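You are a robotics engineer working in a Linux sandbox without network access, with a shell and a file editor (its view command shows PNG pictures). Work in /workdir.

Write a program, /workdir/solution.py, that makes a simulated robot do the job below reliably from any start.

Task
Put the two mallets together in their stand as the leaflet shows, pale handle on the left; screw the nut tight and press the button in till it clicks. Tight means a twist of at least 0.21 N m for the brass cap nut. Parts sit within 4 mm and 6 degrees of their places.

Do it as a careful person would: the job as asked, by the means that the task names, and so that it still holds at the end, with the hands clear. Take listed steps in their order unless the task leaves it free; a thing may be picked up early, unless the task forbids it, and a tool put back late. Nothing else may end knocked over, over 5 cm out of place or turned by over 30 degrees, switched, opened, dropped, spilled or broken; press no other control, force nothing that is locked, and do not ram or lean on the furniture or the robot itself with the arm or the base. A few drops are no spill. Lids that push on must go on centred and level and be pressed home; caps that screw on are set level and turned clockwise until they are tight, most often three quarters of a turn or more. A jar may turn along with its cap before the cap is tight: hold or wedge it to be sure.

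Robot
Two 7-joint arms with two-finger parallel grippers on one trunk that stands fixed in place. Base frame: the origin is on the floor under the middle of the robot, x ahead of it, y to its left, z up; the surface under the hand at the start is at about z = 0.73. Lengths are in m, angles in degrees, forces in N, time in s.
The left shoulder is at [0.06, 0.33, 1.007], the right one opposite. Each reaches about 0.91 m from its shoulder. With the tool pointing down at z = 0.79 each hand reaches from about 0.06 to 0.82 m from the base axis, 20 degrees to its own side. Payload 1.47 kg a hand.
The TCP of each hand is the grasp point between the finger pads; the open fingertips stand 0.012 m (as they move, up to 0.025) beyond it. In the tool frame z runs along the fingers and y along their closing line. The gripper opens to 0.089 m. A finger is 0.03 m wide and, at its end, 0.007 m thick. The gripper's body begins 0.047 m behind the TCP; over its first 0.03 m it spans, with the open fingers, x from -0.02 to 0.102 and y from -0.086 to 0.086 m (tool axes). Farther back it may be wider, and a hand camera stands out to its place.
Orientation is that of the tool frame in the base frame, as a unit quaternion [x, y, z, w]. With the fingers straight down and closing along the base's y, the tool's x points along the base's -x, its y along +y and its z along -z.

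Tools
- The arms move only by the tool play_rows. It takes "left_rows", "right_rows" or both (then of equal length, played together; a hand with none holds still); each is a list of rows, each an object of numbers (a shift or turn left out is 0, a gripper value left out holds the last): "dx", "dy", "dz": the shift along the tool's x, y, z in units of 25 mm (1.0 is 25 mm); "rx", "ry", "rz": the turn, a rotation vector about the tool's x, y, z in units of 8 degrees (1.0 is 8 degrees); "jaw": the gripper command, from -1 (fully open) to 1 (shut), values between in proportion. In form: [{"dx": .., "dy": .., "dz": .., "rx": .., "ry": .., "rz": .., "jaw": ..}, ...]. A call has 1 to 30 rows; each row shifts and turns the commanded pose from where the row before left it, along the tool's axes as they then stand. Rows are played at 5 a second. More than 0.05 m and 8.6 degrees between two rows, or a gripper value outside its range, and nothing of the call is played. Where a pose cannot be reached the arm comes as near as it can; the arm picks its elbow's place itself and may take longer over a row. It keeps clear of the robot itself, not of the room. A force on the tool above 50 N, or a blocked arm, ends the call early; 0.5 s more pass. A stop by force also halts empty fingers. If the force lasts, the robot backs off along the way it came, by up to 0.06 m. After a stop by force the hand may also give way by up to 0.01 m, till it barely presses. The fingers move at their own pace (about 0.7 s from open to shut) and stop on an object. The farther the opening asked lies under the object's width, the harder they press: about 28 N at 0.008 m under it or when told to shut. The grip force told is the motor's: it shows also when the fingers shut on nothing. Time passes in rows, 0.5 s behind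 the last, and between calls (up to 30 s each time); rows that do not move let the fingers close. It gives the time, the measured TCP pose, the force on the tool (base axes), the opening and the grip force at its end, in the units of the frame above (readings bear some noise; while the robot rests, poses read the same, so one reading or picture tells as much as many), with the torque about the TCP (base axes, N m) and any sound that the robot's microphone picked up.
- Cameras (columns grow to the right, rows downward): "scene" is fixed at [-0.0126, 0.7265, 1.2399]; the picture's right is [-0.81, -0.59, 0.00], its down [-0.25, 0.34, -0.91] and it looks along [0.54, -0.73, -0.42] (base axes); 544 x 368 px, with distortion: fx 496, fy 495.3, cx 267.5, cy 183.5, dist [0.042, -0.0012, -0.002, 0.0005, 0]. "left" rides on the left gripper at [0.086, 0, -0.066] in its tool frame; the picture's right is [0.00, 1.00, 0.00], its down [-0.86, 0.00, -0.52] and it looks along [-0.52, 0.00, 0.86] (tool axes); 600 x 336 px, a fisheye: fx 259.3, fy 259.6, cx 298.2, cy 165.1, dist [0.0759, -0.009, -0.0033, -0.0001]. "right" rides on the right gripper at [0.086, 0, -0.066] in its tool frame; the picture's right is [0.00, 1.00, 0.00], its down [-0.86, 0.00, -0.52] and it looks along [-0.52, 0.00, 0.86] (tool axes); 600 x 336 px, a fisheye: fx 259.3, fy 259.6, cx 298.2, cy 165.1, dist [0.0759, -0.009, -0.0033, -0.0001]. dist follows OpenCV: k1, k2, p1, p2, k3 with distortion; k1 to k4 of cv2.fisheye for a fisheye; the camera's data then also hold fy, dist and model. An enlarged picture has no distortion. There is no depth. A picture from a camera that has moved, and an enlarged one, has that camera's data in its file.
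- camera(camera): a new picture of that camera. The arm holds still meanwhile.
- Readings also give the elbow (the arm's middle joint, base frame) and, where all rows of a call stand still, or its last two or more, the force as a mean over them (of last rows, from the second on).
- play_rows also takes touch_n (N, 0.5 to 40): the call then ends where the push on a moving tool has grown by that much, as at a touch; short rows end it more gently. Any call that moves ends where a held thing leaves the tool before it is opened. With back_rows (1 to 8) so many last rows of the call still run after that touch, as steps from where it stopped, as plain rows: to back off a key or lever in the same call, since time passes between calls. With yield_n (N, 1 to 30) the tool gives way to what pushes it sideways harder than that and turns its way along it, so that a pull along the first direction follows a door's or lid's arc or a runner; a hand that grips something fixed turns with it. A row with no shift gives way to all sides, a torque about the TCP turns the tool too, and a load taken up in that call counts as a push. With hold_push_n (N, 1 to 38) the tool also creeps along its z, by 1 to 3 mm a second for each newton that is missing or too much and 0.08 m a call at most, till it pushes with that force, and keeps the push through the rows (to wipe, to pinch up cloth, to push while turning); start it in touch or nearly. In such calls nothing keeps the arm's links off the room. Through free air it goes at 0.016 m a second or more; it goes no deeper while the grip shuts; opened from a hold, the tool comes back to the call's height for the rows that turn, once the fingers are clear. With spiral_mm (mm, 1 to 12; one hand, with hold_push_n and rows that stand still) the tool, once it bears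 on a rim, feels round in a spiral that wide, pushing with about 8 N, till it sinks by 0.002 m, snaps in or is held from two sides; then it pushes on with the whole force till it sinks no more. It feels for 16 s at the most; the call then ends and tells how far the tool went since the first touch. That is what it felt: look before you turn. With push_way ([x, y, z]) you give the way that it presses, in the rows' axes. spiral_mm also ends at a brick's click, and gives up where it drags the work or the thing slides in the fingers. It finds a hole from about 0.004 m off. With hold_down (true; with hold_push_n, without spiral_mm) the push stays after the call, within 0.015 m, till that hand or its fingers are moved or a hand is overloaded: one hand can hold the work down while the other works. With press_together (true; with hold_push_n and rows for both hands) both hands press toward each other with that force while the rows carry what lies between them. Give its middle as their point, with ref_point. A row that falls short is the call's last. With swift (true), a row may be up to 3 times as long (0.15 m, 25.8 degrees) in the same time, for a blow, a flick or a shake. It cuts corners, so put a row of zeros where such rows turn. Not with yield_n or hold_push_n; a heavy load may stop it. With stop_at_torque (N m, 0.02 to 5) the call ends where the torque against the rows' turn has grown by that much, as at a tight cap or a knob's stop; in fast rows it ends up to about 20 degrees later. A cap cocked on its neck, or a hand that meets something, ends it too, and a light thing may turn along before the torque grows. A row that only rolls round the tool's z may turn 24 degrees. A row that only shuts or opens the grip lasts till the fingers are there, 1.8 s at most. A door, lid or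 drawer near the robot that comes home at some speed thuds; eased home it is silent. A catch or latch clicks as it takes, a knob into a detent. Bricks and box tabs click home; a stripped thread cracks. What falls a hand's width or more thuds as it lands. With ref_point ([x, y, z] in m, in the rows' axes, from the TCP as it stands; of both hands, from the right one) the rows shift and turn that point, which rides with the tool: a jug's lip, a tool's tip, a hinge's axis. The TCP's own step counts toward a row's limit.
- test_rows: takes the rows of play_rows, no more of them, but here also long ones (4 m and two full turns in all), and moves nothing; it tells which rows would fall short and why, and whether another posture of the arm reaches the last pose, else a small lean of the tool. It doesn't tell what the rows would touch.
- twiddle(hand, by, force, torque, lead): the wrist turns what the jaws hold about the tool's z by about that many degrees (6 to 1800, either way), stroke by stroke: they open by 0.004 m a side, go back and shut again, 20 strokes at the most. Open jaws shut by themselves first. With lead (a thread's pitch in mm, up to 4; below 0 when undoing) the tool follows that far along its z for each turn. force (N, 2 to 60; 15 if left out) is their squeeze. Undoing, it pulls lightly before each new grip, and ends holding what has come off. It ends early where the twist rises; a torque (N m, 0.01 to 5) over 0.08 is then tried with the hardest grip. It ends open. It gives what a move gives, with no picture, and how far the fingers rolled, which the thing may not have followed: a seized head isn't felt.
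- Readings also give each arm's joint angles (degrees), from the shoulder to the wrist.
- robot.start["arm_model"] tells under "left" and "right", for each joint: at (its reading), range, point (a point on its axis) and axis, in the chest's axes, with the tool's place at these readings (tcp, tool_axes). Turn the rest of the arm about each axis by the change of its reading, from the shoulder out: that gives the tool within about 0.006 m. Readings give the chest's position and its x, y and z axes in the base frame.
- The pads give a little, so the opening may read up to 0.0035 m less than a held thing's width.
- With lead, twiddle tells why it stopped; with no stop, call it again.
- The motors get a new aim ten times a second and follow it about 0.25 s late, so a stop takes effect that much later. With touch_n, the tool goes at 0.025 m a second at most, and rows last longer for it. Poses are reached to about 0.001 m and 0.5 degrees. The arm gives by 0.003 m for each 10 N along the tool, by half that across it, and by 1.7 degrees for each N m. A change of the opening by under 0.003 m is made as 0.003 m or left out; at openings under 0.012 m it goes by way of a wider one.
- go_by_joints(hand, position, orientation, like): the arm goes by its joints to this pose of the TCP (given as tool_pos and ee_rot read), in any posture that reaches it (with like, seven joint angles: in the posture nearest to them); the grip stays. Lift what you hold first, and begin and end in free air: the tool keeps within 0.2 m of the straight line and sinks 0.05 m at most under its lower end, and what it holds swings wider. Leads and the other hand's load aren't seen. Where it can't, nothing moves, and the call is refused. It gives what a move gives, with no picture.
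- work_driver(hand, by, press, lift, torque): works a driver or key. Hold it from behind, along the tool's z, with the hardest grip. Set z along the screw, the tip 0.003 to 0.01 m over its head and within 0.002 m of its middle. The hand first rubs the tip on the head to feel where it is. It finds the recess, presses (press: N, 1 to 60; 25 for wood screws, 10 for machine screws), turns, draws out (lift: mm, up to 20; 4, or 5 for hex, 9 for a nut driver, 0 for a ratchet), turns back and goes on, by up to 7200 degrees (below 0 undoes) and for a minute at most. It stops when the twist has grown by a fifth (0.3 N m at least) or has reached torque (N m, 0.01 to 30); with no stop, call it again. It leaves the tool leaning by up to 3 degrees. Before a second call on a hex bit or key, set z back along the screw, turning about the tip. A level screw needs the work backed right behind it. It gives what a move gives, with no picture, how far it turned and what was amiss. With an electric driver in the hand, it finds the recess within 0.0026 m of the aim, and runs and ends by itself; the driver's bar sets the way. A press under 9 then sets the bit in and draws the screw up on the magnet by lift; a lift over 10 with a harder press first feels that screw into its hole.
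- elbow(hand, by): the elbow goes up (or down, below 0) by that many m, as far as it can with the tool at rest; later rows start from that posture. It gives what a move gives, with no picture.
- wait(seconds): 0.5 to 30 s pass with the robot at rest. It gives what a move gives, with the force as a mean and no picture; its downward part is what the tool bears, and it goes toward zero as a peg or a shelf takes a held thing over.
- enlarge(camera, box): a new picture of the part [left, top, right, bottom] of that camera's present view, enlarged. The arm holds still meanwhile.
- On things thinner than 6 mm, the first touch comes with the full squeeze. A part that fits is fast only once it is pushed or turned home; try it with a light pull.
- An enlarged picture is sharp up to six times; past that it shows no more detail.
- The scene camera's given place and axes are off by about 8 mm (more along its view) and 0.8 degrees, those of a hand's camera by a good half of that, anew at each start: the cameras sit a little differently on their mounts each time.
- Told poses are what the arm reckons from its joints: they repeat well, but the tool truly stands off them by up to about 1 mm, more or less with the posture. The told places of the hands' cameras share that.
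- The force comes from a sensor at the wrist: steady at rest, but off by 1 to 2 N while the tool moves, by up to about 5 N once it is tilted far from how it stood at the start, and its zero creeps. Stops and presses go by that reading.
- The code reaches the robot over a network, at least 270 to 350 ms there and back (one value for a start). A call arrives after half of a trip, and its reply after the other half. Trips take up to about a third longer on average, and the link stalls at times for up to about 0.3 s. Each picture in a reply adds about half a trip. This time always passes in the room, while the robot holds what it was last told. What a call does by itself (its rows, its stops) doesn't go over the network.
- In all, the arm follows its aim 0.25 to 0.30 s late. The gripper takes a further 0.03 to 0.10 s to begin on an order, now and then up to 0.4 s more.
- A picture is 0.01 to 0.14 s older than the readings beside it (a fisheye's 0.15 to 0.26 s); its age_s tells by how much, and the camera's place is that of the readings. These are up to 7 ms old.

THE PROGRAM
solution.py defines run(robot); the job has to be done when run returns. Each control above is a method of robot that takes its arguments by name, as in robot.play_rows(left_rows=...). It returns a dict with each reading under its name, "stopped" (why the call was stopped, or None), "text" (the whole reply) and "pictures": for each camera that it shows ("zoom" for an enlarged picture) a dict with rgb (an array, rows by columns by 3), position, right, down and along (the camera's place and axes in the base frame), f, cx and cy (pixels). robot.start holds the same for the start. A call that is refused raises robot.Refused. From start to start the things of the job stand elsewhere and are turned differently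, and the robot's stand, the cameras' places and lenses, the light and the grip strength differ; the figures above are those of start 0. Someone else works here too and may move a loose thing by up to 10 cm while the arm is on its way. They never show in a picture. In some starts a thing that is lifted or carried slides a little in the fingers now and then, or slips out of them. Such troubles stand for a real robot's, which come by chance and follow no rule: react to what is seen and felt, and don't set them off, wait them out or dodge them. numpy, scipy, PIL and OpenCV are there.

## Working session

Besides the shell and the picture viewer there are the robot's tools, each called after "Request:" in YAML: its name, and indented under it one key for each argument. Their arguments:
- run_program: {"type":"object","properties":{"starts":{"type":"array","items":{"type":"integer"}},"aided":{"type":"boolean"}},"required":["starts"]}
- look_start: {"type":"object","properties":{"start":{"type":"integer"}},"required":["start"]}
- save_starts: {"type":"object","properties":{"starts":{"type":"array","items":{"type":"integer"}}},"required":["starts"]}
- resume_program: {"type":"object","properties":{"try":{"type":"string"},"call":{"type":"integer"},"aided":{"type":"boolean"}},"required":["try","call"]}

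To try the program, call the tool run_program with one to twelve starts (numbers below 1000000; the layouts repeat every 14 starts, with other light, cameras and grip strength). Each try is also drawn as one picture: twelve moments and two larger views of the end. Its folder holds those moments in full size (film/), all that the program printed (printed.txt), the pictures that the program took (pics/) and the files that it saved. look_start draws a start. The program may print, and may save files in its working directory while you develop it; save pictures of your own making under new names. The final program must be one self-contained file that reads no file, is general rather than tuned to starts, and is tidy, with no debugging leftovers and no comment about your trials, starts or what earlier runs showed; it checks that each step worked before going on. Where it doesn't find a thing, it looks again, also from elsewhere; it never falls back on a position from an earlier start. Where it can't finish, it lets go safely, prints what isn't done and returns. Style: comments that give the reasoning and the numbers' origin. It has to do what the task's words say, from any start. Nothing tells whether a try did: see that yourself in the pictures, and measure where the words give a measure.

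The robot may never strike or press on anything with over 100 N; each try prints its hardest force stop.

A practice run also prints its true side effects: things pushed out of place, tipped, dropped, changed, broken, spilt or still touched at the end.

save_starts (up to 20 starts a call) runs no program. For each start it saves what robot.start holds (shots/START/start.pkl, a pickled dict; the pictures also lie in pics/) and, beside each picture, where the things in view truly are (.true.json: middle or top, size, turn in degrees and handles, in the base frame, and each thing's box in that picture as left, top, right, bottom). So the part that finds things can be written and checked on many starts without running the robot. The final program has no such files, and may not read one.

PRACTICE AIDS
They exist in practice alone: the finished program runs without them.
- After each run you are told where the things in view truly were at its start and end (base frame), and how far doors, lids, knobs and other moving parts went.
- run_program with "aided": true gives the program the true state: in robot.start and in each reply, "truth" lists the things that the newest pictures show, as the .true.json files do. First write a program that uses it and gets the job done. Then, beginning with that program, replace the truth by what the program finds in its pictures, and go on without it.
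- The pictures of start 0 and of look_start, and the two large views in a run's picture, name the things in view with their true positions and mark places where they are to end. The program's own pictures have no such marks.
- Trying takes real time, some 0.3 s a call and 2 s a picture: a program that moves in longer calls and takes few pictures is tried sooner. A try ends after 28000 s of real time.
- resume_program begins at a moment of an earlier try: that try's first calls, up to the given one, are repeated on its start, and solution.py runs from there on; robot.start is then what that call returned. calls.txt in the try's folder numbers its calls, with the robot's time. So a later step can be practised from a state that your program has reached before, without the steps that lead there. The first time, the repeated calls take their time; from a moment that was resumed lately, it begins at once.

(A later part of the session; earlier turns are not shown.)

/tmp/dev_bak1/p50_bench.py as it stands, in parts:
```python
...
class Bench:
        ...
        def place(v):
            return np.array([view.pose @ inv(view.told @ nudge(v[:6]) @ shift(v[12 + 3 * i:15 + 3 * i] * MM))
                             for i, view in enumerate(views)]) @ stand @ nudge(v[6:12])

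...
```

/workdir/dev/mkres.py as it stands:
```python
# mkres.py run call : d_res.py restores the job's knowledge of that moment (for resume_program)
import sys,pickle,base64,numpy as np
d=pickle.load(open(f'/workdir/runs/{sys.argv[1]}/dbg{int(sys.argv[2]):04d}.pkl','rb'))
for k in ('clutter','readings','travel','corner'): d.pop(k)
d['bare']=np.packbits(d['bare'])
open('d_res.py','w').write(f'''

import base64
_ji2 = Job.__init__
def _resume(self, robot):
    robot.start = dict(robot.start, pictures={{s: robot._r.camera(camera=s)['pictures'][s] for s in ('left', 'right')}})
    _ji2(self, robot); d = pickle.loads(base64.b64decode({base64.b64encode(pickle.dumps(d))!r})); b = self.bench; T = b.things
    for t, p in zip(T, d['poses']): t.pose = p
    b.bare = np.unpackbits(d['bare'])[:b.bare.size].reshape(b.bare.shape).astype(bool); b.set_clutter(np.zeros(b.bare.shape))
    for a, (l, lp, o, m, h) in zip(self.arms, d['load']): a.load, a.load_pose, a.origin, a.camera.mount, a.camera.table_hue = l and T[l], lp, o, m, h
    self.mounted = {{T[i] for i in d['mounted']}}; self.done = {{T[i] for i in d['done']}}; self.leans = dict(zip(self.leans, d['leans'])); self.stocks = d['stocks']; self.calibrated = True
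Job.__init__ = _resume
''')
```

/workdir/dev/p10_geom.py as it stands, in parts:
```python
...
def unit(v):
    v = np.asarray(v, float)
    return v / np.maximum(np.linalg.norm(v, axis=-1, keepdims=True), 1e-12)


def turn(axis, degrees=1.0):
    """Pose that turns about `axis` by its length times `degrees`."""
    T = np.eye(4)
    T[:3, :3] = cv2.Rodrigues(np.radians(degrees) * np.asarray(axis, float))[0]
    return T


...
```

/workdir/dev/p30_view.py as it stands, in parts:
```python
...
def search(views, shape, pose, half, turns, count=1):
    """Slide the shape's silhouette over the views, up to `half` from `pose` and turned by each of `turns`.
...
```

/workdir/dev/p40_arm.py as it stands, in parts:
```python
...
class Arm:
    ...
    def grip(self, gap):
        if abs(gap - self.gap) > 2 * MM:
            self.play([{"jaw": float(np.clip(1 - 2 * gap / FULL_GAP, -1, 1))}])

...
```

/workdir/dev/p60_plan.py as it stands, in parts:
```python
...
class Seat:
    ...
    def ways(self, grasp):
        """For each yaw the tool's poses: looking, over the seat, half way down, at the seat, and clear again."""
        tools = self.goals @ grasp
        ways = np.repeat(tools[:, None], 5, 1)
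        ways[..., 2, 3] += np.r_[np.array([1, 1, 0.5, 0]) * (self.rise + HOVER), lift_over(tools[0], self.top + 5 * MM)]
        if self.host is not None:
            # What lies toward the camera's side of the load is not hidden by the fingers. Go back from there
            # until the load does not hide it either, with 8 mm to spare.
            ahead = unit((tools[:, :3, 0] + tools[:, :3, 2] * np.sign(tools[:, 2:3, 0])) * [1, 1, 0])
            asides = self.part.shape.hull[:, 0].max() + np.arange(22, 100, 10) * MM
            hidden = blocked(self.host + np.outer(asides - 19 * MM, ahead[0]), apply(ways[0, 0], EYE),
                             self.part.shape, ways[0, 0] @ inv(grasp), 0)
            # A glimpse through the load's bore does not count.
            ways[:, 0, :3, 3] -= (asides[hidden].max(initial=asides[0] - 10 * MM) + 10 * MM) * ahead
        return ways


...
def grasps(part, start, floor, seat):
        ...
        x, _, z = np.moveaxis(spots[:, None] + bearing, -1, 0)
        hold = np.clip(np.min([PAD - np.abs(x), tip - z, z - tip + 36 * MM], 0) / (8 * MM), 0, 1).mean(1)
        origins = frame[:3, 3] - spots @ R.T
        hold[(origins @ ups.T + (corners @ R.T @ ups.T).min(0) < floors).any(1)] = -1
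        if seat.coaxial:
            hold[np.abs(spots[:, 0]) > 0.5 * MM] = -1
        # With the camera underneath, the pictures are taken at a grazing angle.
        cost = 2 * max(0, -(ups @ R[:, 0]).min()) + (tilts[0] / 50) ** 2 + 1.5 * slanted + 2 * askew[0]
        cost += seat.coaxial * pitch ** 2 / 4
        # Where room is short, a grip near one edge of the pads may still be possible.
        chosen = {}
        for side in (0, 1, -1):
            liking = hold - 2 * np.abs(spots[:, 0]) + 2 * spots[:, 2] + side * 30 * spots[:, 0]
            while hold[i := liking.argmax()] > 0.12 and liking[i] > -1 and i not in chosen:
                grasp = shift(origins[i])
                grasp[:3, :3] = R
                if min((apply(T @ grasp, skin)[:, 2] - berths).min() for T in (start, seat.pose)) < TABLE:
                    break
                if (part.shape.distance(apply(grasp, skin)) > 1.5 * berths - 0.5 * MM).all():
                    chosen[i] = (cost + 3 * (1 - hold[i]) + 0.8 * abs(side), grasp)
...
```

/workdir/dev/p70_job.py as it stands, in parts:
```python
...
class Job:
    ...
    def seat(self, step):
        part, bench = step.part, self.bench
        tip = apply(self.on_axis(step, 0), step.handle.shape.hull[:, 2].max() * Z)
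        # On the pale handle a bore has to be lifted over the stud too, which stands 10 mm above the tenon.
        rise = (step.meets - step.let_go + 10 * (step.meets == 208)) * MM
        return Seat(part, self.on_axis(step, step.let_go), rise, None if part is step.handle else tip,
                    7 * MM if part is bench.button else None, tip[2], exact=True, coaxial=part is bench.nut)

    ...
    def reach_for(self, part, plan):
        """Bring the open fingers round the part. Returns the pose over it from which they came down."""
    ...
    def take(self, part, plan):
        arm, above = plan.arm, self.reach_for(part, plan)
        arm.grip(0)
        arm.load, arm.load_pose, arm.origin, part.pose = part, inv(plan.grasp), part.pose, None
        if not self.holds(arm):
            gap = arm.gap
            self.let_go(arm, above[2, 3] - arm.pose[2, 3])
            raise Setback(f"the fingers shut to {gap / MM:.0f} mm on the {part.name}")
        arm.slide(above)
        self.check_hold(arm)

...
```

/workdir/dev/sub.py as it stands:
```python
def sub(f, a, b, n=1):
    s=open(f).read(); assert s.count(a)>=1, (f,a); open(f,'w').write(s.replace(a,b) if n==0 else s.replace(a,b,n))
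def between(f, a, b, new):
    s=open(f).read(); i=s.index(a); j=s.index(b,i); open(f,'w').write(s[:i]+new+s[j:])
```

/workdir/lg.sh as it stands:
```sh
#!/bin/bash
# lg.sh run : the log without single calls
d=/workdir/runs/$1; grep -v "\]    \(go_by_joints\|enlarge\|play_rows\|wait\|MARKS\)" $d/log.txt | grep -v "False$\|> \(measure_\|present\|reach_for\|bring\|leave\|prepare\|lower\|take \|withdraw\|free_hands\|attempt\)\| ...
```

View /tmp/m.png

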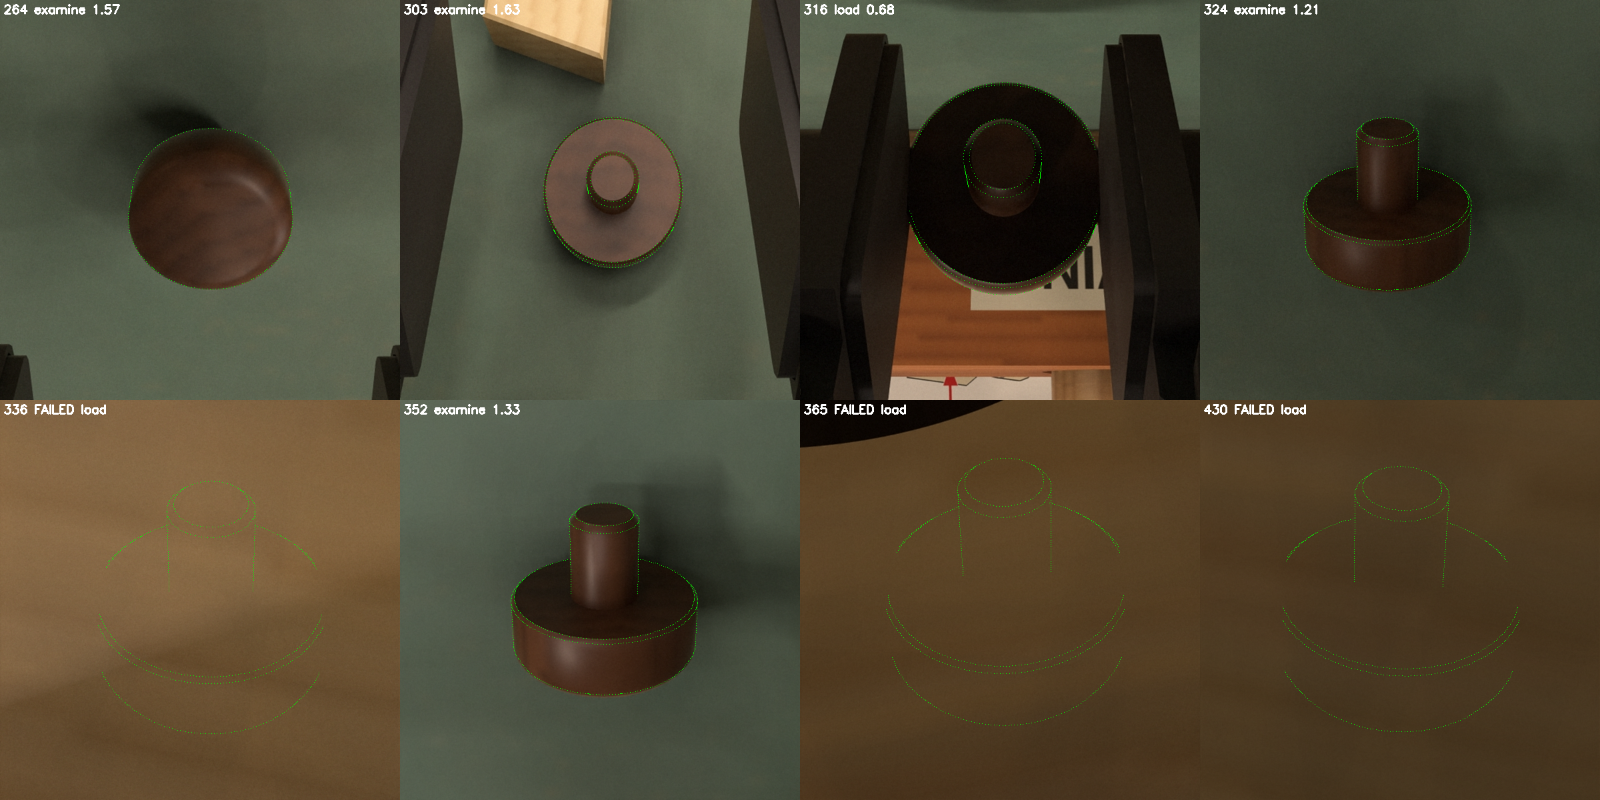

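```bash
cd /workdir; grep -n "\] *button (" runs/035_start143/log.txt | head -3 | cut -c1-150; grep -n "shut to\|met something" runs/03[25]_*/log.txt runs/02[459]_*/log.txt | grep SETBACK | grep -v "attempt" | cut -c1-140; sed -n '/> take dark head/,/SETBACK/p' runs/035_start144/log.txt | head -16 | sed 's/np.float64//g; s/array//g; s/ cpu[0-9]*//; s/  */ /g' | cut -c1-200 | tail -6;  grep "\] *dark head (" runs/035_start144/log.txt | cut -c1-150; grep -B8 "SETBACK take the fingers shut" runs/032_start36/log.txt | sed 's/np.float64//g; s/array//g; s/ cpu[0-9]*//; s/  */ /g' | cut -c1-200;  grep "\] *cross head (" runs/032_start36/log.txt | cut -c1-150 | head -4
```

```text
74:[42 84s cpu45]     button (array([ 0.4955, -0.3838,  0.7425]), 0, 0, '')
522:[296 814s cpu206]     button (array([ 0.452 , -0.4796,  0.7425]), 180, 180, '')
651:[367 995s cpu274]     button (array([0.4963, 0.1058, 0.7439]), 0, 90, '')
runs/032_start36/log.txt:607:[330 955s cpu295] < SETBACK take the fingers shut to 0 mm on the cross head
runs/035_start143/log.txt:467:[270 756s cpu166] < SETBACK take the fingers shut to 0 mm on the button
runs/035_start144/log.txt:250:[132 309s cpu104] < SETBACK reach_for the fingers met something on their way to the dark head
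[156 350s] > take dark head plan(0.53 right tilt 30 at [-25. -0. 47.4])
[156 350s] > reach_for dark head plan(0.53 right tilt 30 at [-25. -0. 47.4])
[157 368s] go_by_joints left {} [0.3601 0.3599 1.06 ] (([ -4., -53., -2., 149., 0., 64., -6.]),) F [-0.5, -0.4, 0.4] M [0.06, -0.04, 0.03] gap 0.0888 0.0 
[158 370s] play_rows right {'right_rows': 1} [ 0.3602 -0.3595 1.0602] F [-0.5, 0.1, 0.0] M [0.0, -0.07, -0.02] gap 0.0688 0.0 
[159 373s] go_by_joints right {} [ 0.5786 -0.2824 1.0377] (([ 7., -9., -2., 124., 1., 40., -3.]),) F [-0.3, 0.2, 0.2] M [-0.02, -0.04, -0.03] gap 0.0688 0.1 
[160 374s] go_by_joints right {} [ 0.7274 -0.1247 0.8591] (([ 20., 35., -3., 100., 1., 16., 2.]),) F [-0.3, 0.3, 0.3] M [-0.04, -0.04, -0.05] gap 0.0688 0.0 
[41 81s cpu45]     dark head (array([ 0.7128, -0.1723,  0.7672]), 0, 0, '')
[156 350s cpu120]     dark head (array([ 0.7298, -0.1236,  0.7674]), 0, 0, '')
[325 945s] enlarge right {'box': [166, 77, 431, 336]}
[325 945s] EXAMINE cross head mark 1.41 (c0.79 e0.63) moved [-0.4 -0.8 -0.5] truth-err [-0.3 -1.2 -0.6] tilt 0
[326 947s] play_rows right {'right_rows': 1} [ 0.6483 -0.1776 0.8304] F [0.6, 1.0, -0.1] M [-0.11, 0.08, -0.13] gap 0.0597 0.1 
[327 950s] play_rows right {'right_rows': 4, 'touch_n': 5} [ 0.6481 -0.1778 0.7604] F [0.6, 1.2, -0.2] M [-0.12, 0.08, -0.14] gap 0.0597 0.1 
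[327 950s] < reach_for [ 0.6481 -0.1774 0.8301]
[328 952s] play_rows right {'right_rows': 1} [ 0.648 -0.1778 0.7605] F [0.4, 0.7, -0.2] M [-0.07, 0.06, -0.13] gap 0.0 22.5 
[329 953s] play_rows right {'right_rows': 1} [ 0.648 -0.1777 0.7604] F [0.4, 0.8, -0.1] M [-0.08, 0.06, -0.13] gap 0.06 0.1 
[330 955s] play_rows right {'right_rows': 4} [ 0.6482 -0.1768 0.8297] F [0.7, 1.1, -0.6] M [-0.09, 0.07, -0.12] gap 0.06 0.1 
[330 955s] < SETBACK take the fingers shut to 0 mm on the cross head
[42 87s cpu52]     cross head (array([ 0.5774, -0.2506,  0.753 ]), 9, 0, ' truth-err [0.4 0.4 0. ] tilt 0')
[105 228s cpu115]     cross head (array([ 0.5777, -0.2503,  0.753 ]), 9, 0, ' truth-err [0.7 0.7 0. ] tilt 0')
[281 791s cpu239]     cross head (array([ 0.5825, -0.2441,  0.7527]), 1, 0, ' truth-err [ 0.5 -0.1 -0.3] tilt 0')
[320 906s cpu291]     cross head (array([ 0.6512, -0.1744,  0.7529]), 39, 0, ' truth-err [ 0.2 -0.4 -0.1] tilt 0')
```

```bash
cd /workdir/dev; sed -n 1,60p p50_bench.py
```

```text
# ---------------------------------------------------------------------------
# The things on the bench: finding them, and keeping clear of them
# ---------------------------------------------------------------------------
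SURE = 0.9              # the least mark that is taken for the thing itself: say, half its colour and 40 % of its edges


def resting(shape, lie, floor=0.0):
    """The pose of a shape turned by `lie`, with its middle over the origin, on a floor that high over the table."""
    T = lie @ shift(-shape.middle)
    return shift((TABLE + floor - apply(T, shape.hull)[:, 2].min()) * Z) @ T


class Thing:
    """It looks the same after a turn by `period` about its z (0: after any). The hand keeps `berth` off it,
    and likes to keep more. `pose` is None while its place is not known."""

    def __init__(self, name, shape, period=0, berth=1.5 * MM):
        self.name, self.shape, self.period, self.berth, self.pose = name, shape, period, berth, None

    @property
    def middle(self):
        return apply(self.pose, self.shape.middle)

    def points(self):
        return apply(self.pose, self.shape.hull)

    def distance(self, points):
        return self.shape.distance(apply(inv(self.pose), points))

    def turns_matter(self, pose):
        return bool(self.period) or abs(pose[2, 2]) < 0.99

    def is_propped(self, pose):
        return False


class Part(Thing):
    """A part of a mallet. It is gripped between the two heights `zone`, where it is `width` wide (mm).
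    `tilts` are the tilts of its axis at which it can lie at rest, the usual one first. `topples` are pairs of
    a tilt at which it can be let go and the one that it then falls to, by its centre of mass."""

    def __init__(self, name, shape, zone, width, tilts, topples=(), period=0):
        super().__init__(name, shape, period)
        self.width, self.lies = width * MM, [turn(Y, tilt) for tilt in tilts]
        self.topples = [(turn(Y, a), turn(Y, b)) for a, b in topples]
        # With one side propped up on something it can rest at other tilts: steps of 16 mm of that rise, up to 50.
        # A part that stands the same either way up has no tilts beyond 90 degrees.
        step, self.tilts = np.degrees(8 * MM / shape.radius), np.array(tilts)
        self.propped = [turn(Y, t) for t in np.arange(step, 90 if tilts == [0, 90] else 180, step)
                        if 0.5 < np.abs(t - self.tilts).min() / step < 3.5]
        # A hold is a frame with y along the closing line, the half sizes (x, z) of what the pads can bear on,
        # and whether it is a slanted one: round a lying cylinder, for places at the edge of the arms' reach.
        middle, half, slants = shift(np.mean(zone) * MM * Z), np.ptp(zone) / 2 * MM, (-30, -15, 15, 30)
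        if period:
            # The cross head can also lie with its bore level, and is then taken by its bored faces.
            self.lies.append(turn(X, 90))
            self.holds = [(middle @ turn(X, roll), (half, half), False) for roll in (0, -90)]
            self.holds += [(middle @ shift(41 * MM * X) @ turn(X, roll + slant), (8 * MM, 0), True)
```

```bash
cd /workdir/dev; cat > /tmp/e.py <<'E'
from sub import *
between('p60_plan.py','''            # What lies toward the camera's side of the load''','''            asides =''','''            # What lies toward the camera's side of the load is not hidden by the fingers. Go back from there
            # until the load does not hide it either, with 8 mm to spare. A camera that hangs far under the
            # hand would have the host between itself and the load, so that hand stays short of the host too.
            ahead = unit((tools[:, :3, 0] + tools[:, :3, 2] * (-1 if -0.8 < tools[0, 2, 0] < 0 else 1)) * [1, 1, 0])
''')
sub('p60_plan.py','''        cost += seat.coaxial * pitch ** 2 / 4
''','''        cost += seat.coaxial * pitch ** 2 / 4
        # A grasp that has been tried twice already may be what keeps the part from its place.
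        cost += 1.5 * max(sum(np.allclose(R, tried[:3, :3]) for tried in part.tried) - 1, 0)
''')
sub('p50_bench.py','''        self.topples = [(turn(Y, a), turn(Y, b)) for a, b in topples]
''','''        self.topples = [(turn(Y, a), turn(Y, b)) for a, b in topples]
        self.tried = []         # the grasps with which a hand has gone for it
''')
sub('p70_job.py','''        arm, above = plan.arm, self.reach_for(part, plan)
        arm.grip(0)
        arm.load,''','''        part.tried.append(plan.grasp)
        arm, above = plan.arm, self.reach_for(part, plan)
        arm.grip(0)
        arm.load,''')
E
PYTHONPATH=. python3 /tmp/e.py; python3 mkres.py 035_start143 336; ../mk.sh d_log.py d_res.py
```

```text
(no output)
```

Request:
resume_program:
  try: "035_start143"
  call: 336

```text
start 143: the program ran to its end; ended at 1655 s after 280 calls; force stops 2, the hardest at 84 N; side effects: none; picture: runs/036_start143/film.png
truly, at the start (base frame, m): pale studded handle middle [0.535, 0.274, 0.758], turned -119.0 degrees; brass ferrule middle [0.529, -0.132, 0.757], turned -89.0 degrees; dark tapered head middle [0.439, -0.287, 0.767], turned -33.0 degrees; brown bored handle middle [0.553, 0.345, 0.758], turned -119.0 degrees; brass ferrule middle [0.529, -0.182, 0.757], turned -89.0 degrees; pale cross head middle [0.641, -0.188, 0.753], turned 153.0 degrees; brass cap nut middle [0.529, -0.229, 0.758], turned -89.0 degrees; dark wooden button middle [0.495, -0.385, 0.742], turned 5.0 degrees; fittings block middle [0.529, -0.204, 0.74], turned -89.0 degrees; handle cradle middle [0.518, 0.324, 0.741], turned -119.0 degrees
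truly, at the end (base frame, m): pale studded handle middle [0.625, 0.13, 0.847], turned -43.0 degrees; brass ferrule middle [0.625, 0.13, 0.865], turned 178.0 degrees; dark tapered head middle [0.625, 0.13, 0.909], turned -96.0 degrees; brown bored handle middle [0.625, 0.01, 0.828], turned -56.0 degrees; brass ferrule middle [0.625, 0.01, 0.865], turned -107.0 degrees; pale cross head middle [0.625, 0.01, 0.895], turned -92.0 degrees; brass cap nut middle [0.625, 0.13, 0.955], turned -85.0 degrees; dark wooden button middle [0.625, 0.01, 0.918], turned -75.0 degrees; handle cradle middle [0.518, 0.324, 0.741], turned -119.0 degrees; pale segment middle [0.475, -0.519, 0.741], turned -80.0 degrees; fittings block middle [0.529, -0.204, 0.74], turned -90.0 degrees; pale segment middle [0.547, -0.519, 0.741], turned -82.0 degrees; pale segment middle [0.475, -0.597, 0.741], turned -106.0 degrees; red segment middle [0.547, -0.597, 0.741], turned -115.0 degrees
Setback: the button does not show in its place.
Setback: the left arm was stopped in row 1 (left hand): the force on the tool passed its limit at 50 N (the readings are from after the stop); the commanded pose is now the measured one.
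Setback: the right arm was stopped in row 3 (right hand): the force on the tool passed its limit at 84 N (the readings are from after the stop); the commanded pose is now the measured one.
Setback: the button does not show in its place.
Setback: the fingertips did not meet the button.
Both mallets stand assembled; the nut is tight, the button in.
calls 278 time 1654.8 cpu 278
```

```bash
cd /workdir; ./lg.sh 036_start143 170 | grep -v "^\[[0-9]* [0-9]*s\] \(pale\|brown\|first\|second\|dark\|cap\|cross\|fittings\)" | head -90
```

```text
[1 923s] > put_back right
[4 932s] > put_here right
[7 938s] > inspect
[15 957s] STACK pale handle True mark 1.23 (c0.63 e0.59) [ 0. -0.3 0.5 0.2 0.1 0. ] [0.69 0.77 0.69] [0.2] lean [ 0.08 -0.24] 
[16 957s] STACK brown handle False mark 0.15 (c0.02 e0.33) [ 1.5 -0.7 -0.8 -0. -0.2 -0.1] [0.7 0.61 0.51] [0.9] lean [-0.21 -0.05] 
[16 957s] > unmount button
[17 957s] STACK brown handle True mark 1.30 (c0.81 e0.52) [ 1.4 -0.7 -0.8 -0. -0.1 -0.1] [0.51 0.64 0.52] [] lean [-0.21 -0.05] 
[17 957s] > take_stock
[32 1002s] button (([0.4967, 0.106 , 0.744 ]), -126, 90, '')
[32 1002s] > do button
[32 1002s] < prepare plan(4.36 right tilt 0 at [25.5 0. 17.2])
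[38 1043s] EXAMINE button mark 1.20 (c0.57 e0.63) moved [ 0.2 -0.4 0. ] 
[46 1055s] ROUTE right [ 43. 39. 2. 86. -2. 55. -135.] [ 4. 38. 0. 98. 93. 87. 43.] 60 0.025 4 6.7s
[50 1072s] LOAD button mark 1.08 (c0.49 e0.60) [ 1. -0.3 -0.9 0. -0.9 -0.7] 55 
[51 1072s] STACK brown handle True mark 1.19 (c0.69 e0.52) [ 0.6 -0.7 -0.1 0.1 -0.2 0.3] [0. 0.7 0.52] [] lean [-0.25 -0.12] 
[58 1088s] < lower 0.0026
[61 1090s] STACK brown handle False mark 0.00 (c0.00 e0.00) [ 0.1 -0.3 -0.1 0.2 0.3 -1. ] [0. 0. 0.63] [0.] lean [-0.25 -0.12] 
[61 1090s] < SETBACK leave the button does not show in its place
[62 1097s] > inspect
[69 1112s] STACK pale handle True mark 1.23 (c0.63 e0.60) [ 0.1 -0.1 0.5 0.2 0.1 -0. ] [0.68 0.74 0.69] [0.2] lean [ 0.06 -0.24] 
[70 1112s] STACK brown handle True mark 0.80 (c0.67 e0.24) [ 1.3 -0.2 -0.7 0. -0.3 -0.1] [0.52 0.67 0.47] [0.8] lean [-0.32 -0.07] 
[70 1112s] > do button
[70 1112s] > press_button button
[70 1112s] > touch button [0.626 0.0098 0.9297] [-0. -0. -0.009] (cross head, brown handle)
[76 1139s] EVENT play_rows left [0.629 0.0079 0.98 ] thud stopped in row 1 (left hand): the force on the tool passed its limit a
[76 1139s] < SETBACK touch the left arm was stopped in row 1 (left hand): the force on the tool passed its limit at 50 N (the readings are from after the stop); the comma
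[78 1143s] > inspect
[85 1156s] STACK pale handle True mark 1.22 (c0.63 e0.59) [ 0.1 -0.1 0.1 0.2 0.1 -0. ] [0.57 0.76 0.68] [0.2] lean [ 0.07 -0.23] 
[86 1156s] STACK brown handle False mark 0.20 (c0.03 e0.34) [ 1.6 -0. -1. 0. -0.3 32.9] [0.73 0.64 0.59] [0.8] lean [-0.32 -0.07] 
[86 1156s] > unmount button
[87 1156s] STACK brown handle True mark 1.39 (c0.83 e0.58) [ 1.6 -0. -1.1 0. -0.3 32.9] [0.5 0.65 0.58] [] lean [-0.28 -0.17] 
[87 1156s] > take_stock
[103 1201s] button (([ 0.8145, -0.4286, 0.7425]), 0, 0, '')
[103 1201s] > do cross head
[103 1201s] < prepare plan(2.82 right tilt 15 at [ 6. 0. 28.8])
[103 1201s] > straighten cross head plan(2.82 right tilt 15 at [ 6. 0. 28.8])
[108 1241s] EXAMINE cross head mark 1.27 (c0.66 e0.61) moved [-1.4 0.4 0.2] 
[118 1259s] < SETBACK leave the right arm was stopped in row 3 (right hand): the force on the tool passed its limit at 84 N (the readings are from after the stop); the co
[120 1262s] > inspect
[128 1276s] STACK pale handle True mark 1.26 (c0.63 e0.63) [-0.7 -0. 0.4 0.1 0.2 -0. ] [0.73 0.77 0.69] [0.1] lean [ 0.09 -0.18] 
[129 1276s] STACK brown handle True mark 1.32 (c0.74 e0.58) [ 1.9 -0.5 -0.9 0.1 -0.4 9.2] [0.53 0.58 0.58] [] lean [-0.47 -0.17] 
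[129 1276s] > take_stock
[144 1312s] button (([ 0.8142, -0.4289, 0.7425]), 0, 0, '')
[144 1312s] > do cross head
[144 1312s] < prepare plan(3.15 right tilt 45 at [-16.3 -0. 28.8])
[144 1312s] > straighten cross head plan(3.15 right tilt 45 at [-16.3 -0. 28.8])
[149 1332s] EXAMINE cross head mark 1.36 (c0.78 e0.59) moved [-0.5 -0.2 -0.1] 
[156 1344s] STACK brown handle True mark 1.44 (c0.85 e0.61) [ 1.1 -0.1 -0.4 0.3 -0.1 -0. ] [0.38 0. 0.61] [] lean [-0.18 -0.32] 
[156 1344s] > do button
[156 1344s] < prepare plan(2.50 right tilt 15 at [-10.5 -0. 36.1])
[160 1361s] EXAMINE button mark 1.46 (c0.77 e0.70) moved [-2. 0. -0.1] 
[168 1377s] LOAD button mark 1.12 (c0.37 e0.85) [ 0.1 -0.6 -0.6 0.1 0.2 0. ] 1 
[169 1377s] STACK brown handle True mark 1.48 (c0.87 e0.63) [ 0.7 0.5 -0.4 0.1 -0.3 0.1] [0.39 0. 0.63] [] lean [-0.36 -0.12] 
[172 1386s] < lower 0.0037
[175 1389s] STACK brown handle False mark 0.42 (c0.20 e0.22) [ 0. 0.2 -0.7 0.1 -0.2 0. ] [0.72 0. 0.5 ] [5.4] lean [-0.36 -0.12] 
[175 1389s] < SETBACK leave the button does not show in its place
[176 1399s] > inspect
[183 1413s] STACK pale handle True mark 1.26 (c0.63 e0.63) [-0.9 -0.2 0.5 0.2 0.1 0. ] [0.76 0.76 0.69] [0.1] lean [ 0.09 -0.21] 
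[184 1413s] STACK brown handle True mark 0.73 (c0.33 e0.41) [ 1.4 -0.1 -0.5 0.3 -0.3 0.1] [0.54 0.64 0.5 ] [0.9] lean [-0.35 -0.3 ] 
[184 1413s] > do button
[184 1413s] > press_button button
[184 1413s] > touch button [0.6259 0.0093 0.9299] [-0. -0. -0.009] (cross head, brown handle)
[191 1440s] EVENT play_rows left [0.6259 0.0087 0.9613] thud 
[193 1444s] < SETBACK touch the fingertips did not meet the button
[196 1448s] > inspect
[203 1462s] STACK pale handle True mark 1.29 (c0.67 e0.62) [-0.5 0. 0.6 0.2 0.1 0. ] [0.76 0.75 0.69] [0.1] lean [ 0.04 -0.22] 
[204 1462s] STACK brown handle False mark 0.16 (c0.02 e0.33) [ 1.5 -0. -0.6 0.3 -0.3 0.2] [0.68 0.65 0.52] [0.9] lean [-0.35 -0.3 ] 
[204 1462s] > unmount button
[205 1462s] STACK brown handle True mark 1.30 (c0.81 e0.52) [ 1.5 -0. -0.7 0.3 -0.3 0.2] [0.52 0.65 0.52] [] lean [-0.34 -0.32] 
[205 1462s] > take_stock
[220 1502s] button (([ 0.5264, -0.0679, 0.7439]), 91, 90, '')
[220 1502s] > do button
[220 1502s] < prepare plan(2.48 right tilt 0 at [-25.5 -0. 17.2])
[225 1540s] EXAMINE button mark 1.41 (c0.70 e0.71) moved [-0.4 -0.1 0.1] 
[237 1560s] LOAD button mark 1.44 (c0.56 e0.92) [-0.1 0.7 -0.1 -0. 0.4 0.1] 1 
[238 1560s] STACK brown handle True mark 1.51 (c0.86 e0.66) [ 0.8 1.7 -1.1 0.6 -0.1 -0.2] [0.43 0. 0.66] [] lean [-0.16 -0.65] 
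[245 1573s] < lower 0.0029
[248 1576s] STACK brown handle True mark 1.14 (c0.57 e0.57) [ 1.4 -0.1 -0.1 0.1 0.1 -0.2] [0.43 0. 0.59] [7.2] lean [-0. -0.2] 
[248 1576s] > press_button button
[248 1576s] > touch button [0.627 0.0096 0.9366] [-0. -0. -0.009] (cross head, brown handle)
[258 1604s] < touch (right, [0.627 0.0096 0.9914])
[261 1612s] EVENT play_rows right [0.6294 0.0106 0.9544] snap 
[265 1617s] STACK brown handle True mark 1.31 (c0.66 e0.64) [-0.4 0.8 -0.7 0. -0.1 -1.6] [0.51 0. 0.46] [1.1] lean [-0.18 -0.07] 
[265 1617s] > inspect
[273 1638s] STACK pale handle True mark 1.28 (c0.64 e0.64) [-0.6 -0. 0.4 0.1 0.2 0. ] [0.73 0.76 0.68] [0.1] lean [ 0.13 -0.16] 
[274 1638s] STACK brown handle True mark 1.22 (c0.67 e0.55) [ 1.1 -0.4 -0.6 -0.1 -0.2 -1.9] [0.68 0.68 0.48] [-0.2] lean [-0.25 0.04] 
[278 1655s] end
```

```bash
cd /workdir; f() { sed -n "/^\[$1 /,/^\[$2 /p" runs/036_start143/log.txt | grep "play_rows\|go_by" | sed 's/np.float64//g; s/array//g; s/ cpu[0-9]*//; s/  */ /g' | cut -c1-200; echo; }; f 55 62; f 71 77; f 109 119; python3 - <<'E'
import cv2,numpy as np
fs=['ov0051','ov0061','ov0070','ov0086','ov0108','ov0175','ov0184','ov0248']
ims=[cv2.resize(cv2.imread(f'/workdir/runs/036_start143/{f}.png'),(400,400)) for f in fs]
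cv2.imwrite('/tmp/m.png',np.vstack([np.hstack(ims[:4]),np.hstack(ims[4:])]))
E
```

```text
[55 1084s] play_rows right {'right_rows': 1} [ 0.6254 -0.0069 0.9476] F [0.1, -0.5, 0.0] M [-0.02, 0.03, 0.07] gap 0.0281 27.9 
[56 1085s] play_rows right {'right_rows': 1} [ 0.6254 -0.0071 0.9488] F [0.2, -0.6, 0.0] M [-0.01, 0.03, 0.09] gap 0.0281 27.7 
[57 1086s] play_rows right {'right_rows': 1} [ 0.6249 -0.0078 0.9478] F [0.1, -0.5, 0.3] M [-0.07, 0.03, 0.08] gap 0.0281 27.9 
[58 1088s] play_rows right {'right_rows': 4, 'touch_n': 4} [ 0.6252 -0.0063 0.9406] F [0.0, -0.9, 0.9] M [-0.07, 0.03, 0.07] gap 0.0281 27.8 stopped in row 4 (right hand): the force on the tool change
[59 1089s] play_rows right {'right_rows': 1} [ 0.6249 -0.0074 0.9408] F [-0.3, -0.7, 0.3] M [-0.05, 0.04, 0.01] gap 0.0412 0.0 
[60 1090s] play_rows right {'right_rows': 2} [ 0.6248 -0.0072 0.9782] F [-0.1, -0.6, 0.1] M [-0.01, 0.03, 0.04] gap 0.0412 0.1 

[71 1127s] play_rows left {'left_rows': 1} [0.4735 0.0689 0.958 ] F [0.4, 0.1, 0.3] M [0.0, 0.02, 0.02] gap 0.0 22.6 
[72 1130s] play_rows left {'left_rows': 7} [ 0.557 -0.0663 1.0595] F [0.3, 0.2, 0.4] M [0.0, 0.04, -0.01] gap 0.0 22.8 
[73 1134s] go_by_joints left {} [ 0.6264 -0.1735 1.0069] (([39., 31., 3., 90., 23., 14., -2.]),) F [0.4, 0.2, 0.4] M [0.01, 0.03, -0.02] gap 0.0 22.4 
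[74 1137s] go_by_joints left {} [0.6254 0.0094 0.9842] (([30., 38., -0., 60., 0., 81., -1.]),) F [0.1, 0.2, 0.4] M [-0.02, 0.0, 0.02] gap 0.0 22.2 
[75 1138s] play_rows left {'left_rows': 2} [0.6265 0.0096 0.9652] F [-0.1, 0.3, 6.2] M [-0.04, 0.0, 0.02] gap 0.0 22.0 
[76 1139s] EVENT play_rows left [0.629 0.0079 0.98 ] thud stopped in row 1 (left hand): the force on the tool passed its limit a
[76 1139s] play_rows left {'left_rows': 1} [0.629 0.0079 0.98 ] F [0.0, -0.4, 3.3] M [0.06, 0.03, 0.01] gap 0.0 22.8 stopped in row 1 (left hand): the force on the tool passed its limit at 50 N (the r

[109 1243s] play_rows right {'right_rows': 1} [0.6242 0.0116 0.9702] F [0.2, -0.2, -0.2] M [0.04, 0.04, 0.04] gap 0.0597 0.0 
[110 1247s] play_rows right {'right_rows': 4, 'touch_n': 5} [0.6244 0.0114 0.9006] F [0.3, -0.3, -0.4] M [0.05, 0.05, 0.04] gap 0.0597 0.1 
[111 1248s] play_rows right {'right_rows': 1} [0.6243 0.0112 0.8999] F [0.2, -0.3, -0.2] M [0.05, 0.04, 0.04] gap 0.0597 0.0 
[112 1249s] play_rows right {'right_rows': 1} [0.6239 0.0125 0.8997] F [0.0, -0.3, -0.3] M [0.06, 0.01, 0.05] gap 0.06 0.0 
[113 1251s] play_rows right {'right_rows': 1} [0.6252 0.0118 0.8998] F [-0.1, -0.2, -0.6] M [0.03, 0.0, 0.04] gap 0.0597 0.1 
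[114 1252s] play_rows right {'right_rows': 1} [0.6238 0.0123 0.9 ] F [-0.1, -0.2, -0.5] M [0.02, -0.01, 0.05] gap 0.0597 0.1 
[115 1254s] play_rows right {'right_rows': 1} [0.6238 0.012 0.9001] F [0.0, -0.2, -0.7] M [0.0, 0.02, 0.04] gap 0.0461 27.9 
[116 1256s] play_rows right {'right_rows': 6} [0.6191 0.0165 0.9021] F [-38.0, -24.7, -10.6] M [0.1, -1.68, 4.85] gap 0.0461 27.3 
[117 1258s] play_rows right {'right_rows': 1} [0.6184 0.0175 0.9031] F [-40.8, -24.7, -8.4] M [0.04, -1.7, 4.88] gap 0.0597 0.0 
[118 1259s] play_rows right {'right_rows': 4} [0.6261 0.0237 0.9214] F [0.3, 3.3, 5.5] M [0.74, 0.15, 0.01] gap 0.0597 0.1 stopped in row 3 (right hand): the force on the tool passed its limit at 84 N
```

View /tmp/m.png

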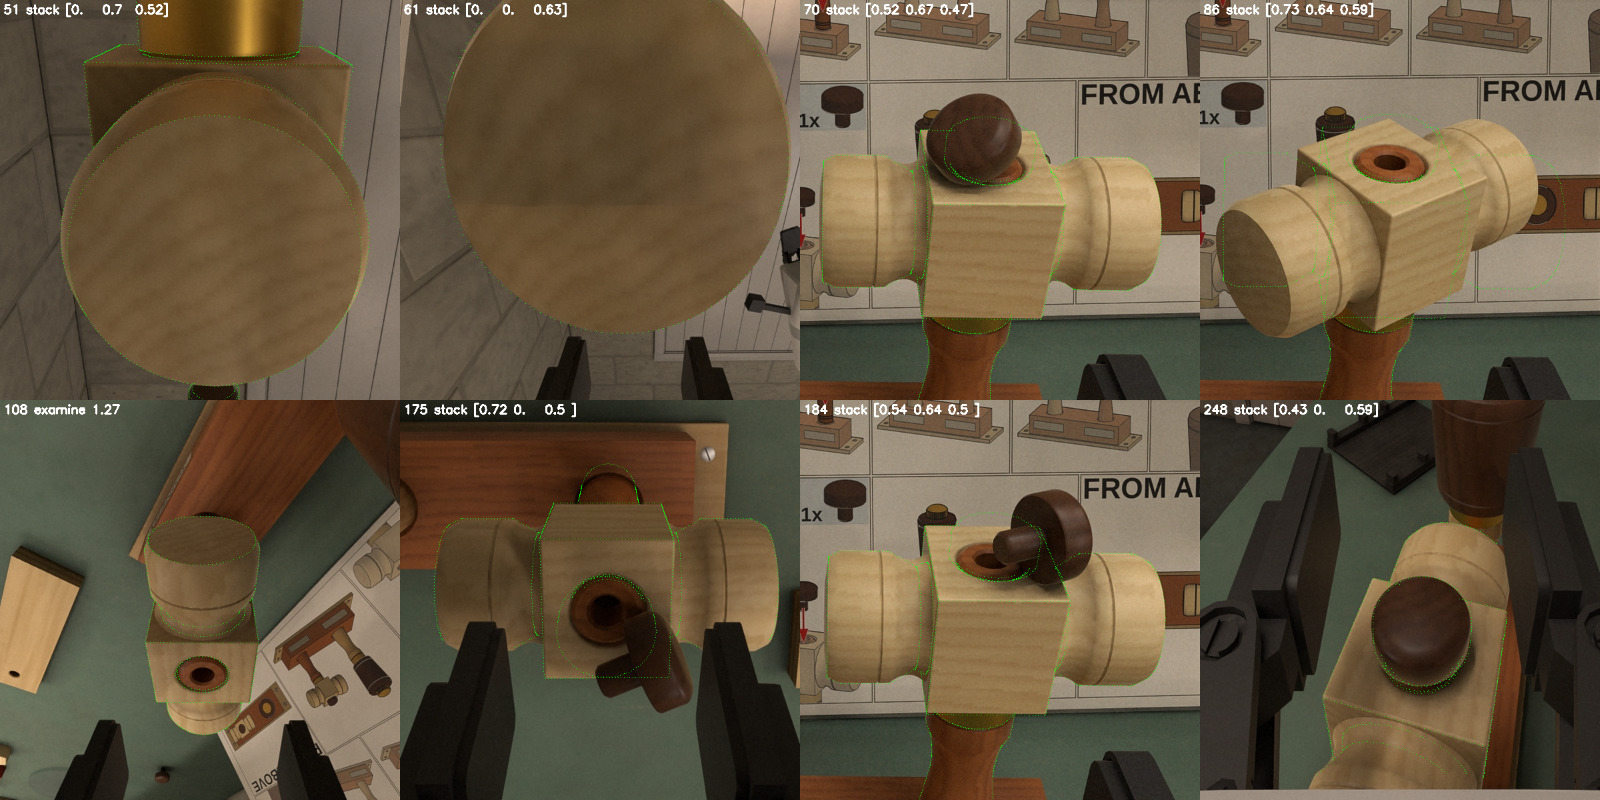

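```bash
cd /workdir/dev; sed -n '/def examine/,/def find_leaflet/p' p50_bench.py; cd ..; python3 - <<'E'
import re,glob,numpy as np
M=[];Lw=[]
for f in sorted(glob.glob('/workdir/runs/03[25]_start*/log.txt')):
    last=''
    for l in open(f):
        if 'LOAD' in l: last=l
        if '< lower' in l and 'button' in last and '/035' in f: Lw.append(l.split()[-1])
        m=re.search(r'STACK (\w+) handle True mark ([\d.]+).*\] \[ ?(-?[\d.]+)\] lean',l)
        if m: M.append((m.group(1),float(m.group(2))))
for k in ('pale','brown'): print(k,sorted(m for n,m in M if n==k)[:12],len([1 for n,m in M if n==k]))
print(Lw)
E
```

```text
    def examine(self, thing, views, pose, half=15 * MM):
        """Match the thing near `pose`, by colour and then by edges. Returns its mark and its pose."""
        colour, pose = search(views, thing.shape, pose, half, np.arange(-9, 10, 3) if thing.turns_matter(pose) else [0])[0]
        edges, pose = self.match(thing, views, pose)
        return mark(colour, edges), pose

    def candidates(self, thing, views, rest, turns=None, over=None):
        """Marked poses of the thing, lying as in `rest`, on the table or `over` a holder."""
        middle, half = (self.MIDDLE, self.HALF) if over is None else (over.middle, np.ptp(over.points(), axis=0)[:2] / 2)
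        if turns is None:
            turns = np.arange(0, max(thing.period or 360 * thing.turns_matter(rest), 1), 12)
        leads = [pose for score, pose in search(views, thing.shape, shift(middle * [1, 1, 0]) @ rest, half, turns, 8)
                 if score > 0.15 and self.is_vacant(thing, pose)][:3]
        if not thing.period and thing.turns_matter(rest):
            # Coarsely, a lying part looks much the same either way round.
            leads += [yawed(pose, thing.shape.middle, 180) for pose in leads]
        return [self.examine(thing, views, pose) for pose in leads]

    def adopt(self, found):
        """Give places to things from (mark, pose, thing), the best matches first, so look-alikes sort themselves out."""
        def rank(score, pose, thing):
            return 0.3 * sum(t is thing and norm(apply(pose, t.shape.middle) - p) < 20 * MM for t, p in self.let_downs) - score

        for score, pose, thing in sorted(found, key=lambda f: rank(*f)):
            if score > SURE and thing.pose is None and self.can_be_at(thing, pose):
                thing.pose = pose
                if thing in self.cradles and thing.points()[:, 2].min() > TABLE + CRADLE_RISE / 2:
                    self.cradles[thing].pose = pose

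    def find(self, thing, views, turns=None):
        """Look for a thing that stands on the table."""
        thing.pose = None
        self.adopt([(*f, thing) for f in self.candidates(thing, views, shift(TABLE * Z), turns)])

    def find_leaflet(self, views):
pale [1.12, 1.13, 1.13, 1.14, 1.15, 1.15, 1.15, 1.15, 1.15, 1.16, 1.17, 1.17] 70
brown [0.95, 1.13, 1.15, 1.16, 1.16, 1.17, 1.2, 1.21, 1.21, 1.23, 1.26, 1.27] 45
['0.0012', '0.0023', '0.0035', '-0.0044', '0.0026', '0.0032', '-0.0030', '-0.0038', '0.0015', '-0.0059', '0.0018']
```

```bash
cd /workdir/dev; sed -n '/def find_leaflet/,/def map_clutter/p' p50_bench.py | sed -n '/def find_parts/,$p'; sed -n '/def is_vacant/,/def examine/p' p50_bench.py; grep -n "def " p50_bench.py | sed -n 12,60p | tr '\n' ' '
```

```text
    def find_parts(self, parts, views, fallen):
        """Look afresh for the block and these parts; for the `fallen` ones in every lie."""
        earlier = {part: part.pose for part in parts if part.pose is not None}
        for part in parts:
            part.pose = None
        self.find(self.block, views)
        found = [(*self.examine(part, views, pose), part) for part, pose in earlier.items()]
        for part in parts:
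            floors = [(0, None), (BLOCK_TOP, self.block), (HOLE_FLOOR, self.stand)] + [(STAND_TOP, self.stand)] * (part in fallen)
            if part in self.cradles:
                floors = [(0, None), (CRADLE_RISE, None)]
            for lie, (floor, over) in itertools.product(part.lies if part in fallen else part.lies[:1], floors):
                if over is None or over.pose is not None:
                    found += [(*f, part) for f in self.candidates(part, views, resting(part.shape, lie, floor), over=over)]
        self.adopt(found)
        for part in fallen:
            part.pose = None
            own = sorted((f for f in found if f[2] is part and self.is_vacant(part, f[1])), key=lambda f: -f[0])
            self.adopt(own + self.propped_candidates(part, views, [apply(f[1], part.shape.middle) for f in own]))

    def propped_candidates(self, part, views, places):
        """(mark, pose, part) with the part leaning on something, at the first two places that lie apart."""
        found = []
        for place in places[:1] + [p for p in places if norm(p - places[0]) > part.shape.radius][:1]:
            leads = [search(views, part.shape, shift(place * [1, 1, 0]) @ resting(part.shape, lie), 12 * MM, np.arange(0, 360, 12))[0]
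                     for lie in part.propped]
            for _, pose in sorted(leads, key=lambda f: -f[0])[:4]:
                score, pose = self.examine(part, views, pose, 5 * MM)
                # With more freedom it matches a little better, even where the part lies flat.
                found.append((score - 0.08, pose, part))
        return found

    @staticmethod
    def sighting(view, pose):
        """The stand's pose as this view alone shows it, or None. Its edges are matched from `pose` and from where
        its colour lies, and from several distances, which the colour does not tell."""
        middle, away = apply(pose, STAND.middle), unit(apply(pose, STAND.middle) - view.eye)
        coloured = (search([view], STAND, pose, 25 * MM, [0])[0][1] - pose)[:3, 3] / MM
        v, support = max((fit([view], [Placed(STAND, pose)], lambda v: about(middle, nudge(v)), (8, 8, 8, 0.3, 0.3, 2), 3 * MM,
                              start=np.r_[off + far * away, 0, 0, 0]) for off in (0, coloured) for far in (0, -8, 8)),
                         key=lambda f: f[1][0])
        # A true match has about 0.8 of the edges in place, a false one 0.5 at the most.
        return about(middle, nudge(v)) @ pose if support[0] > 0.6 else None

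    def calibrate(self, camera, views):
        """Find the camera's true place on its mount from views of the stand. Returns the stand's pose."""
        stand, marks, seen = self.stand.pose, STAND.hull[::40], {}

        def misfit(v):
            eyes = [view.told @ nudge(v[:6]) @ shift(off * MM) for view, off in zip(seen, v[12:].reshape(-1, 3))]
            pixels = [view.lens.project(apply(inv(eye) @ stand @ nudge(v[6:12]), marks)) - seen[view] for view, eye in zip(seen, eyes)]
            # The mount is off by about 5 mm and 0.5 degrees, the stand stands level on the table,
            # and each told pose is off by some 0.4 mm.
            return np.r_[np.ravel(pixels), v / np.r_[[5] * 3, [0.5] * 3, 10, 10, 0.7, 0.05, 0.05, 3, [0.4] * 3 * len(seen)]]

        # Each view that matches makes the next guess better, so one that does not gets a second turn.
        v = np.zeros(12)
        for view in views * 2:
            view.take_mount()
            if view not in seen and (pose := self.sighting(view, stand @ nudge(v[6:12]))) is not None:
                seen[view] = view.project(apply(pose, marks))
                v = least_squares(misfit, np.r_[v, 0, 0, 0]).x
                camera.mount = nudge(v[:6])
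        if len(seen) < 3:
            raise Setback("the stand's edges do not match the pictures")
        return stand @ nudge(v[6:12])


def learn_table_hue(view):
    """The commonest hue over the work area is the table's."""
    pixels = view.project(grid(Bench.MIDDLE, Bench.HALF, 4 * MM)).reshape(-1, 2)
    hues = view.sample(view.hue(), pixels)[view.sample(view.free, pixels) > 0.99]
    # It is also the least red thing there, so climb to the peak from that side.
    hue = np.median(hues[hues[:, 0] < np.percentile(hues[:, 0], 25)], 0)
    for _ in range(5):
        hue = hues[np.linalg.norm(hues - hue, axis=1) < 0.05].mean(0)
    view.camera.table_hue = hue


def overlook(arm, point, height=0.43):
    """A wide picture straight down on a point of the table, or as straight as the arm manages."""
    options = list(itertools.product((0, 10, 20, 30, 40), (height, height - 0.05), (-20, 0, 20)))
    arm.go_to_one_of([arm.viewpoint(point, distance, arm.bearing(point), tilt, roll) for tilt, distance, roll in options],
                     np.array([tilt / 10 + (height - distance) * 10 + abs(roll) / 50 for tilt, distance, roll in options]))
    view = arm.photo()
    if arm.camera.table_hue is None:
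        learn_table_hue(view)
    return view


def circle_stand(arm, bench):
    """Pictures of the stand with the camera rolled and leaning various ways: only so do its errors show."""
    point, views = bench.stand.middle, []
    options = list(itertools.product((0.27, 0.32, 0.37), range(-75, 76, 25), range(0, 51, 10), (-30, -15, 0, 15, 30)))
    # The wrist has room for a half turn toward the arm's own side only.
    for side, tilt, roll in ((-50, 30, 0), (0, 10, 90), (50, 35, 170)):
        side, roll = side * arm.outward, roll * arm.outward
        arm.go_to_one_of(
            [arm.viewpoint(point, d, arm.bearing(point) + s, t, roll + r + s) for d, s, t, r in options],
            np.array([(d - 0.27) * 15 + abs(s - side) / 30 + abs(t - tilt) / 15 + abs(r) / 25 for d, s, t, r in options]))
        views.append(arm.photo(bench.stand.points()))
    return views
    def is_vacant(self, thing, pose):
        return all(t.distance(apply(pose, thing.shape.middle)) > 0 for t in self.known([thing, *self.cradles.values()]))

    def can_be_at(self, thing, pose):
        """A thing is not inside another one, a raised one has its holder under it, and a propped one a prop."""
        points = apply(pose, np.vstack([thing.shape.skin(4 * MM), thing.shape.middle]))
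        if thing.is_propped(pose) and self.clearance(points, [thing]).min() > 5 * MM:
            return False
        if thing not in self.cradles and points[:, 2].min() > TABLE + 4 * MM and not self.holder(points):
            return False
        # The handles lie sunk into the cradle.
        return all(t.distance(points).min() > -4 * MM for t in self.known([thing, *self.cradles.values()]))

    def match(self, thing, views, pose):
        """Fit the thing's edges, moving it over the table from `pose`. Returns the share confirmed, and its pose."""
        def move(v):
            return frame @ nudge(v) @ inv(frame)

        # A propped part is also free to tilt, about its level y, and to rise with that.
        frame = shift(apply(pose, thing.shape.middle)) @ turn(Z, heading(pose[:3, 1]) - 90)
        rise, tilt = (1, np.degrees(3 * MM / thing.shape.radius)) if thing.is_propped(pose) else (0.1, 0.05)
        reach = 2 + thing.shape.radius / MM / 30
        v, support = fit(views, [Placed(thing.shape, pose)], move, (reach, reach, rise, 0.05, tilt, 2 if thing.turns_matter(pose) else 0.01),
                         reach * MM, self.known([thing, *self.cradles.values()]))
        return support[0], move(v) @ pose

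    def examine(self, thing, views, pose, half=15 * MM):
98:    def holder(self, points): 103:    def front(self): 108:    def set_clutter(self, heights): 114:    def to_clutter(self, points): 118:    def clearance(self, points, but=()): 122:    def room(self, points, radii, ignore=()): 138:    def map_clutter(self, views): 159:    def is_vacant(self, thing, pose): 162:    def can_be_at(self, thing, pose): 172:    def match(self, thing, views, pose): 174:        def move(v): 185:    def examine(self, thing, views, pose, half=15 * MM): 191:    def candidates(self, thing, views, rest, turns=None, over=None): 203:    def adopt(self, found): 205:        def rank(score, pose, thing): 214:    def find(self, thing, views, turns=None): 219:    def find_leaflet(self, views): 232:    def find_parts(self, parts, views, fallen): 252:    def propped_candidates(self, part, views, places): 265:    def sighting(view, pose): 276:    def calibrate(self, camera, views): 280:        def misfit(v): 300:def learn_table_hue(view): 311:def overlook(arm, point, height=0.43): 322:def circle_stand(arm, bench): 
```

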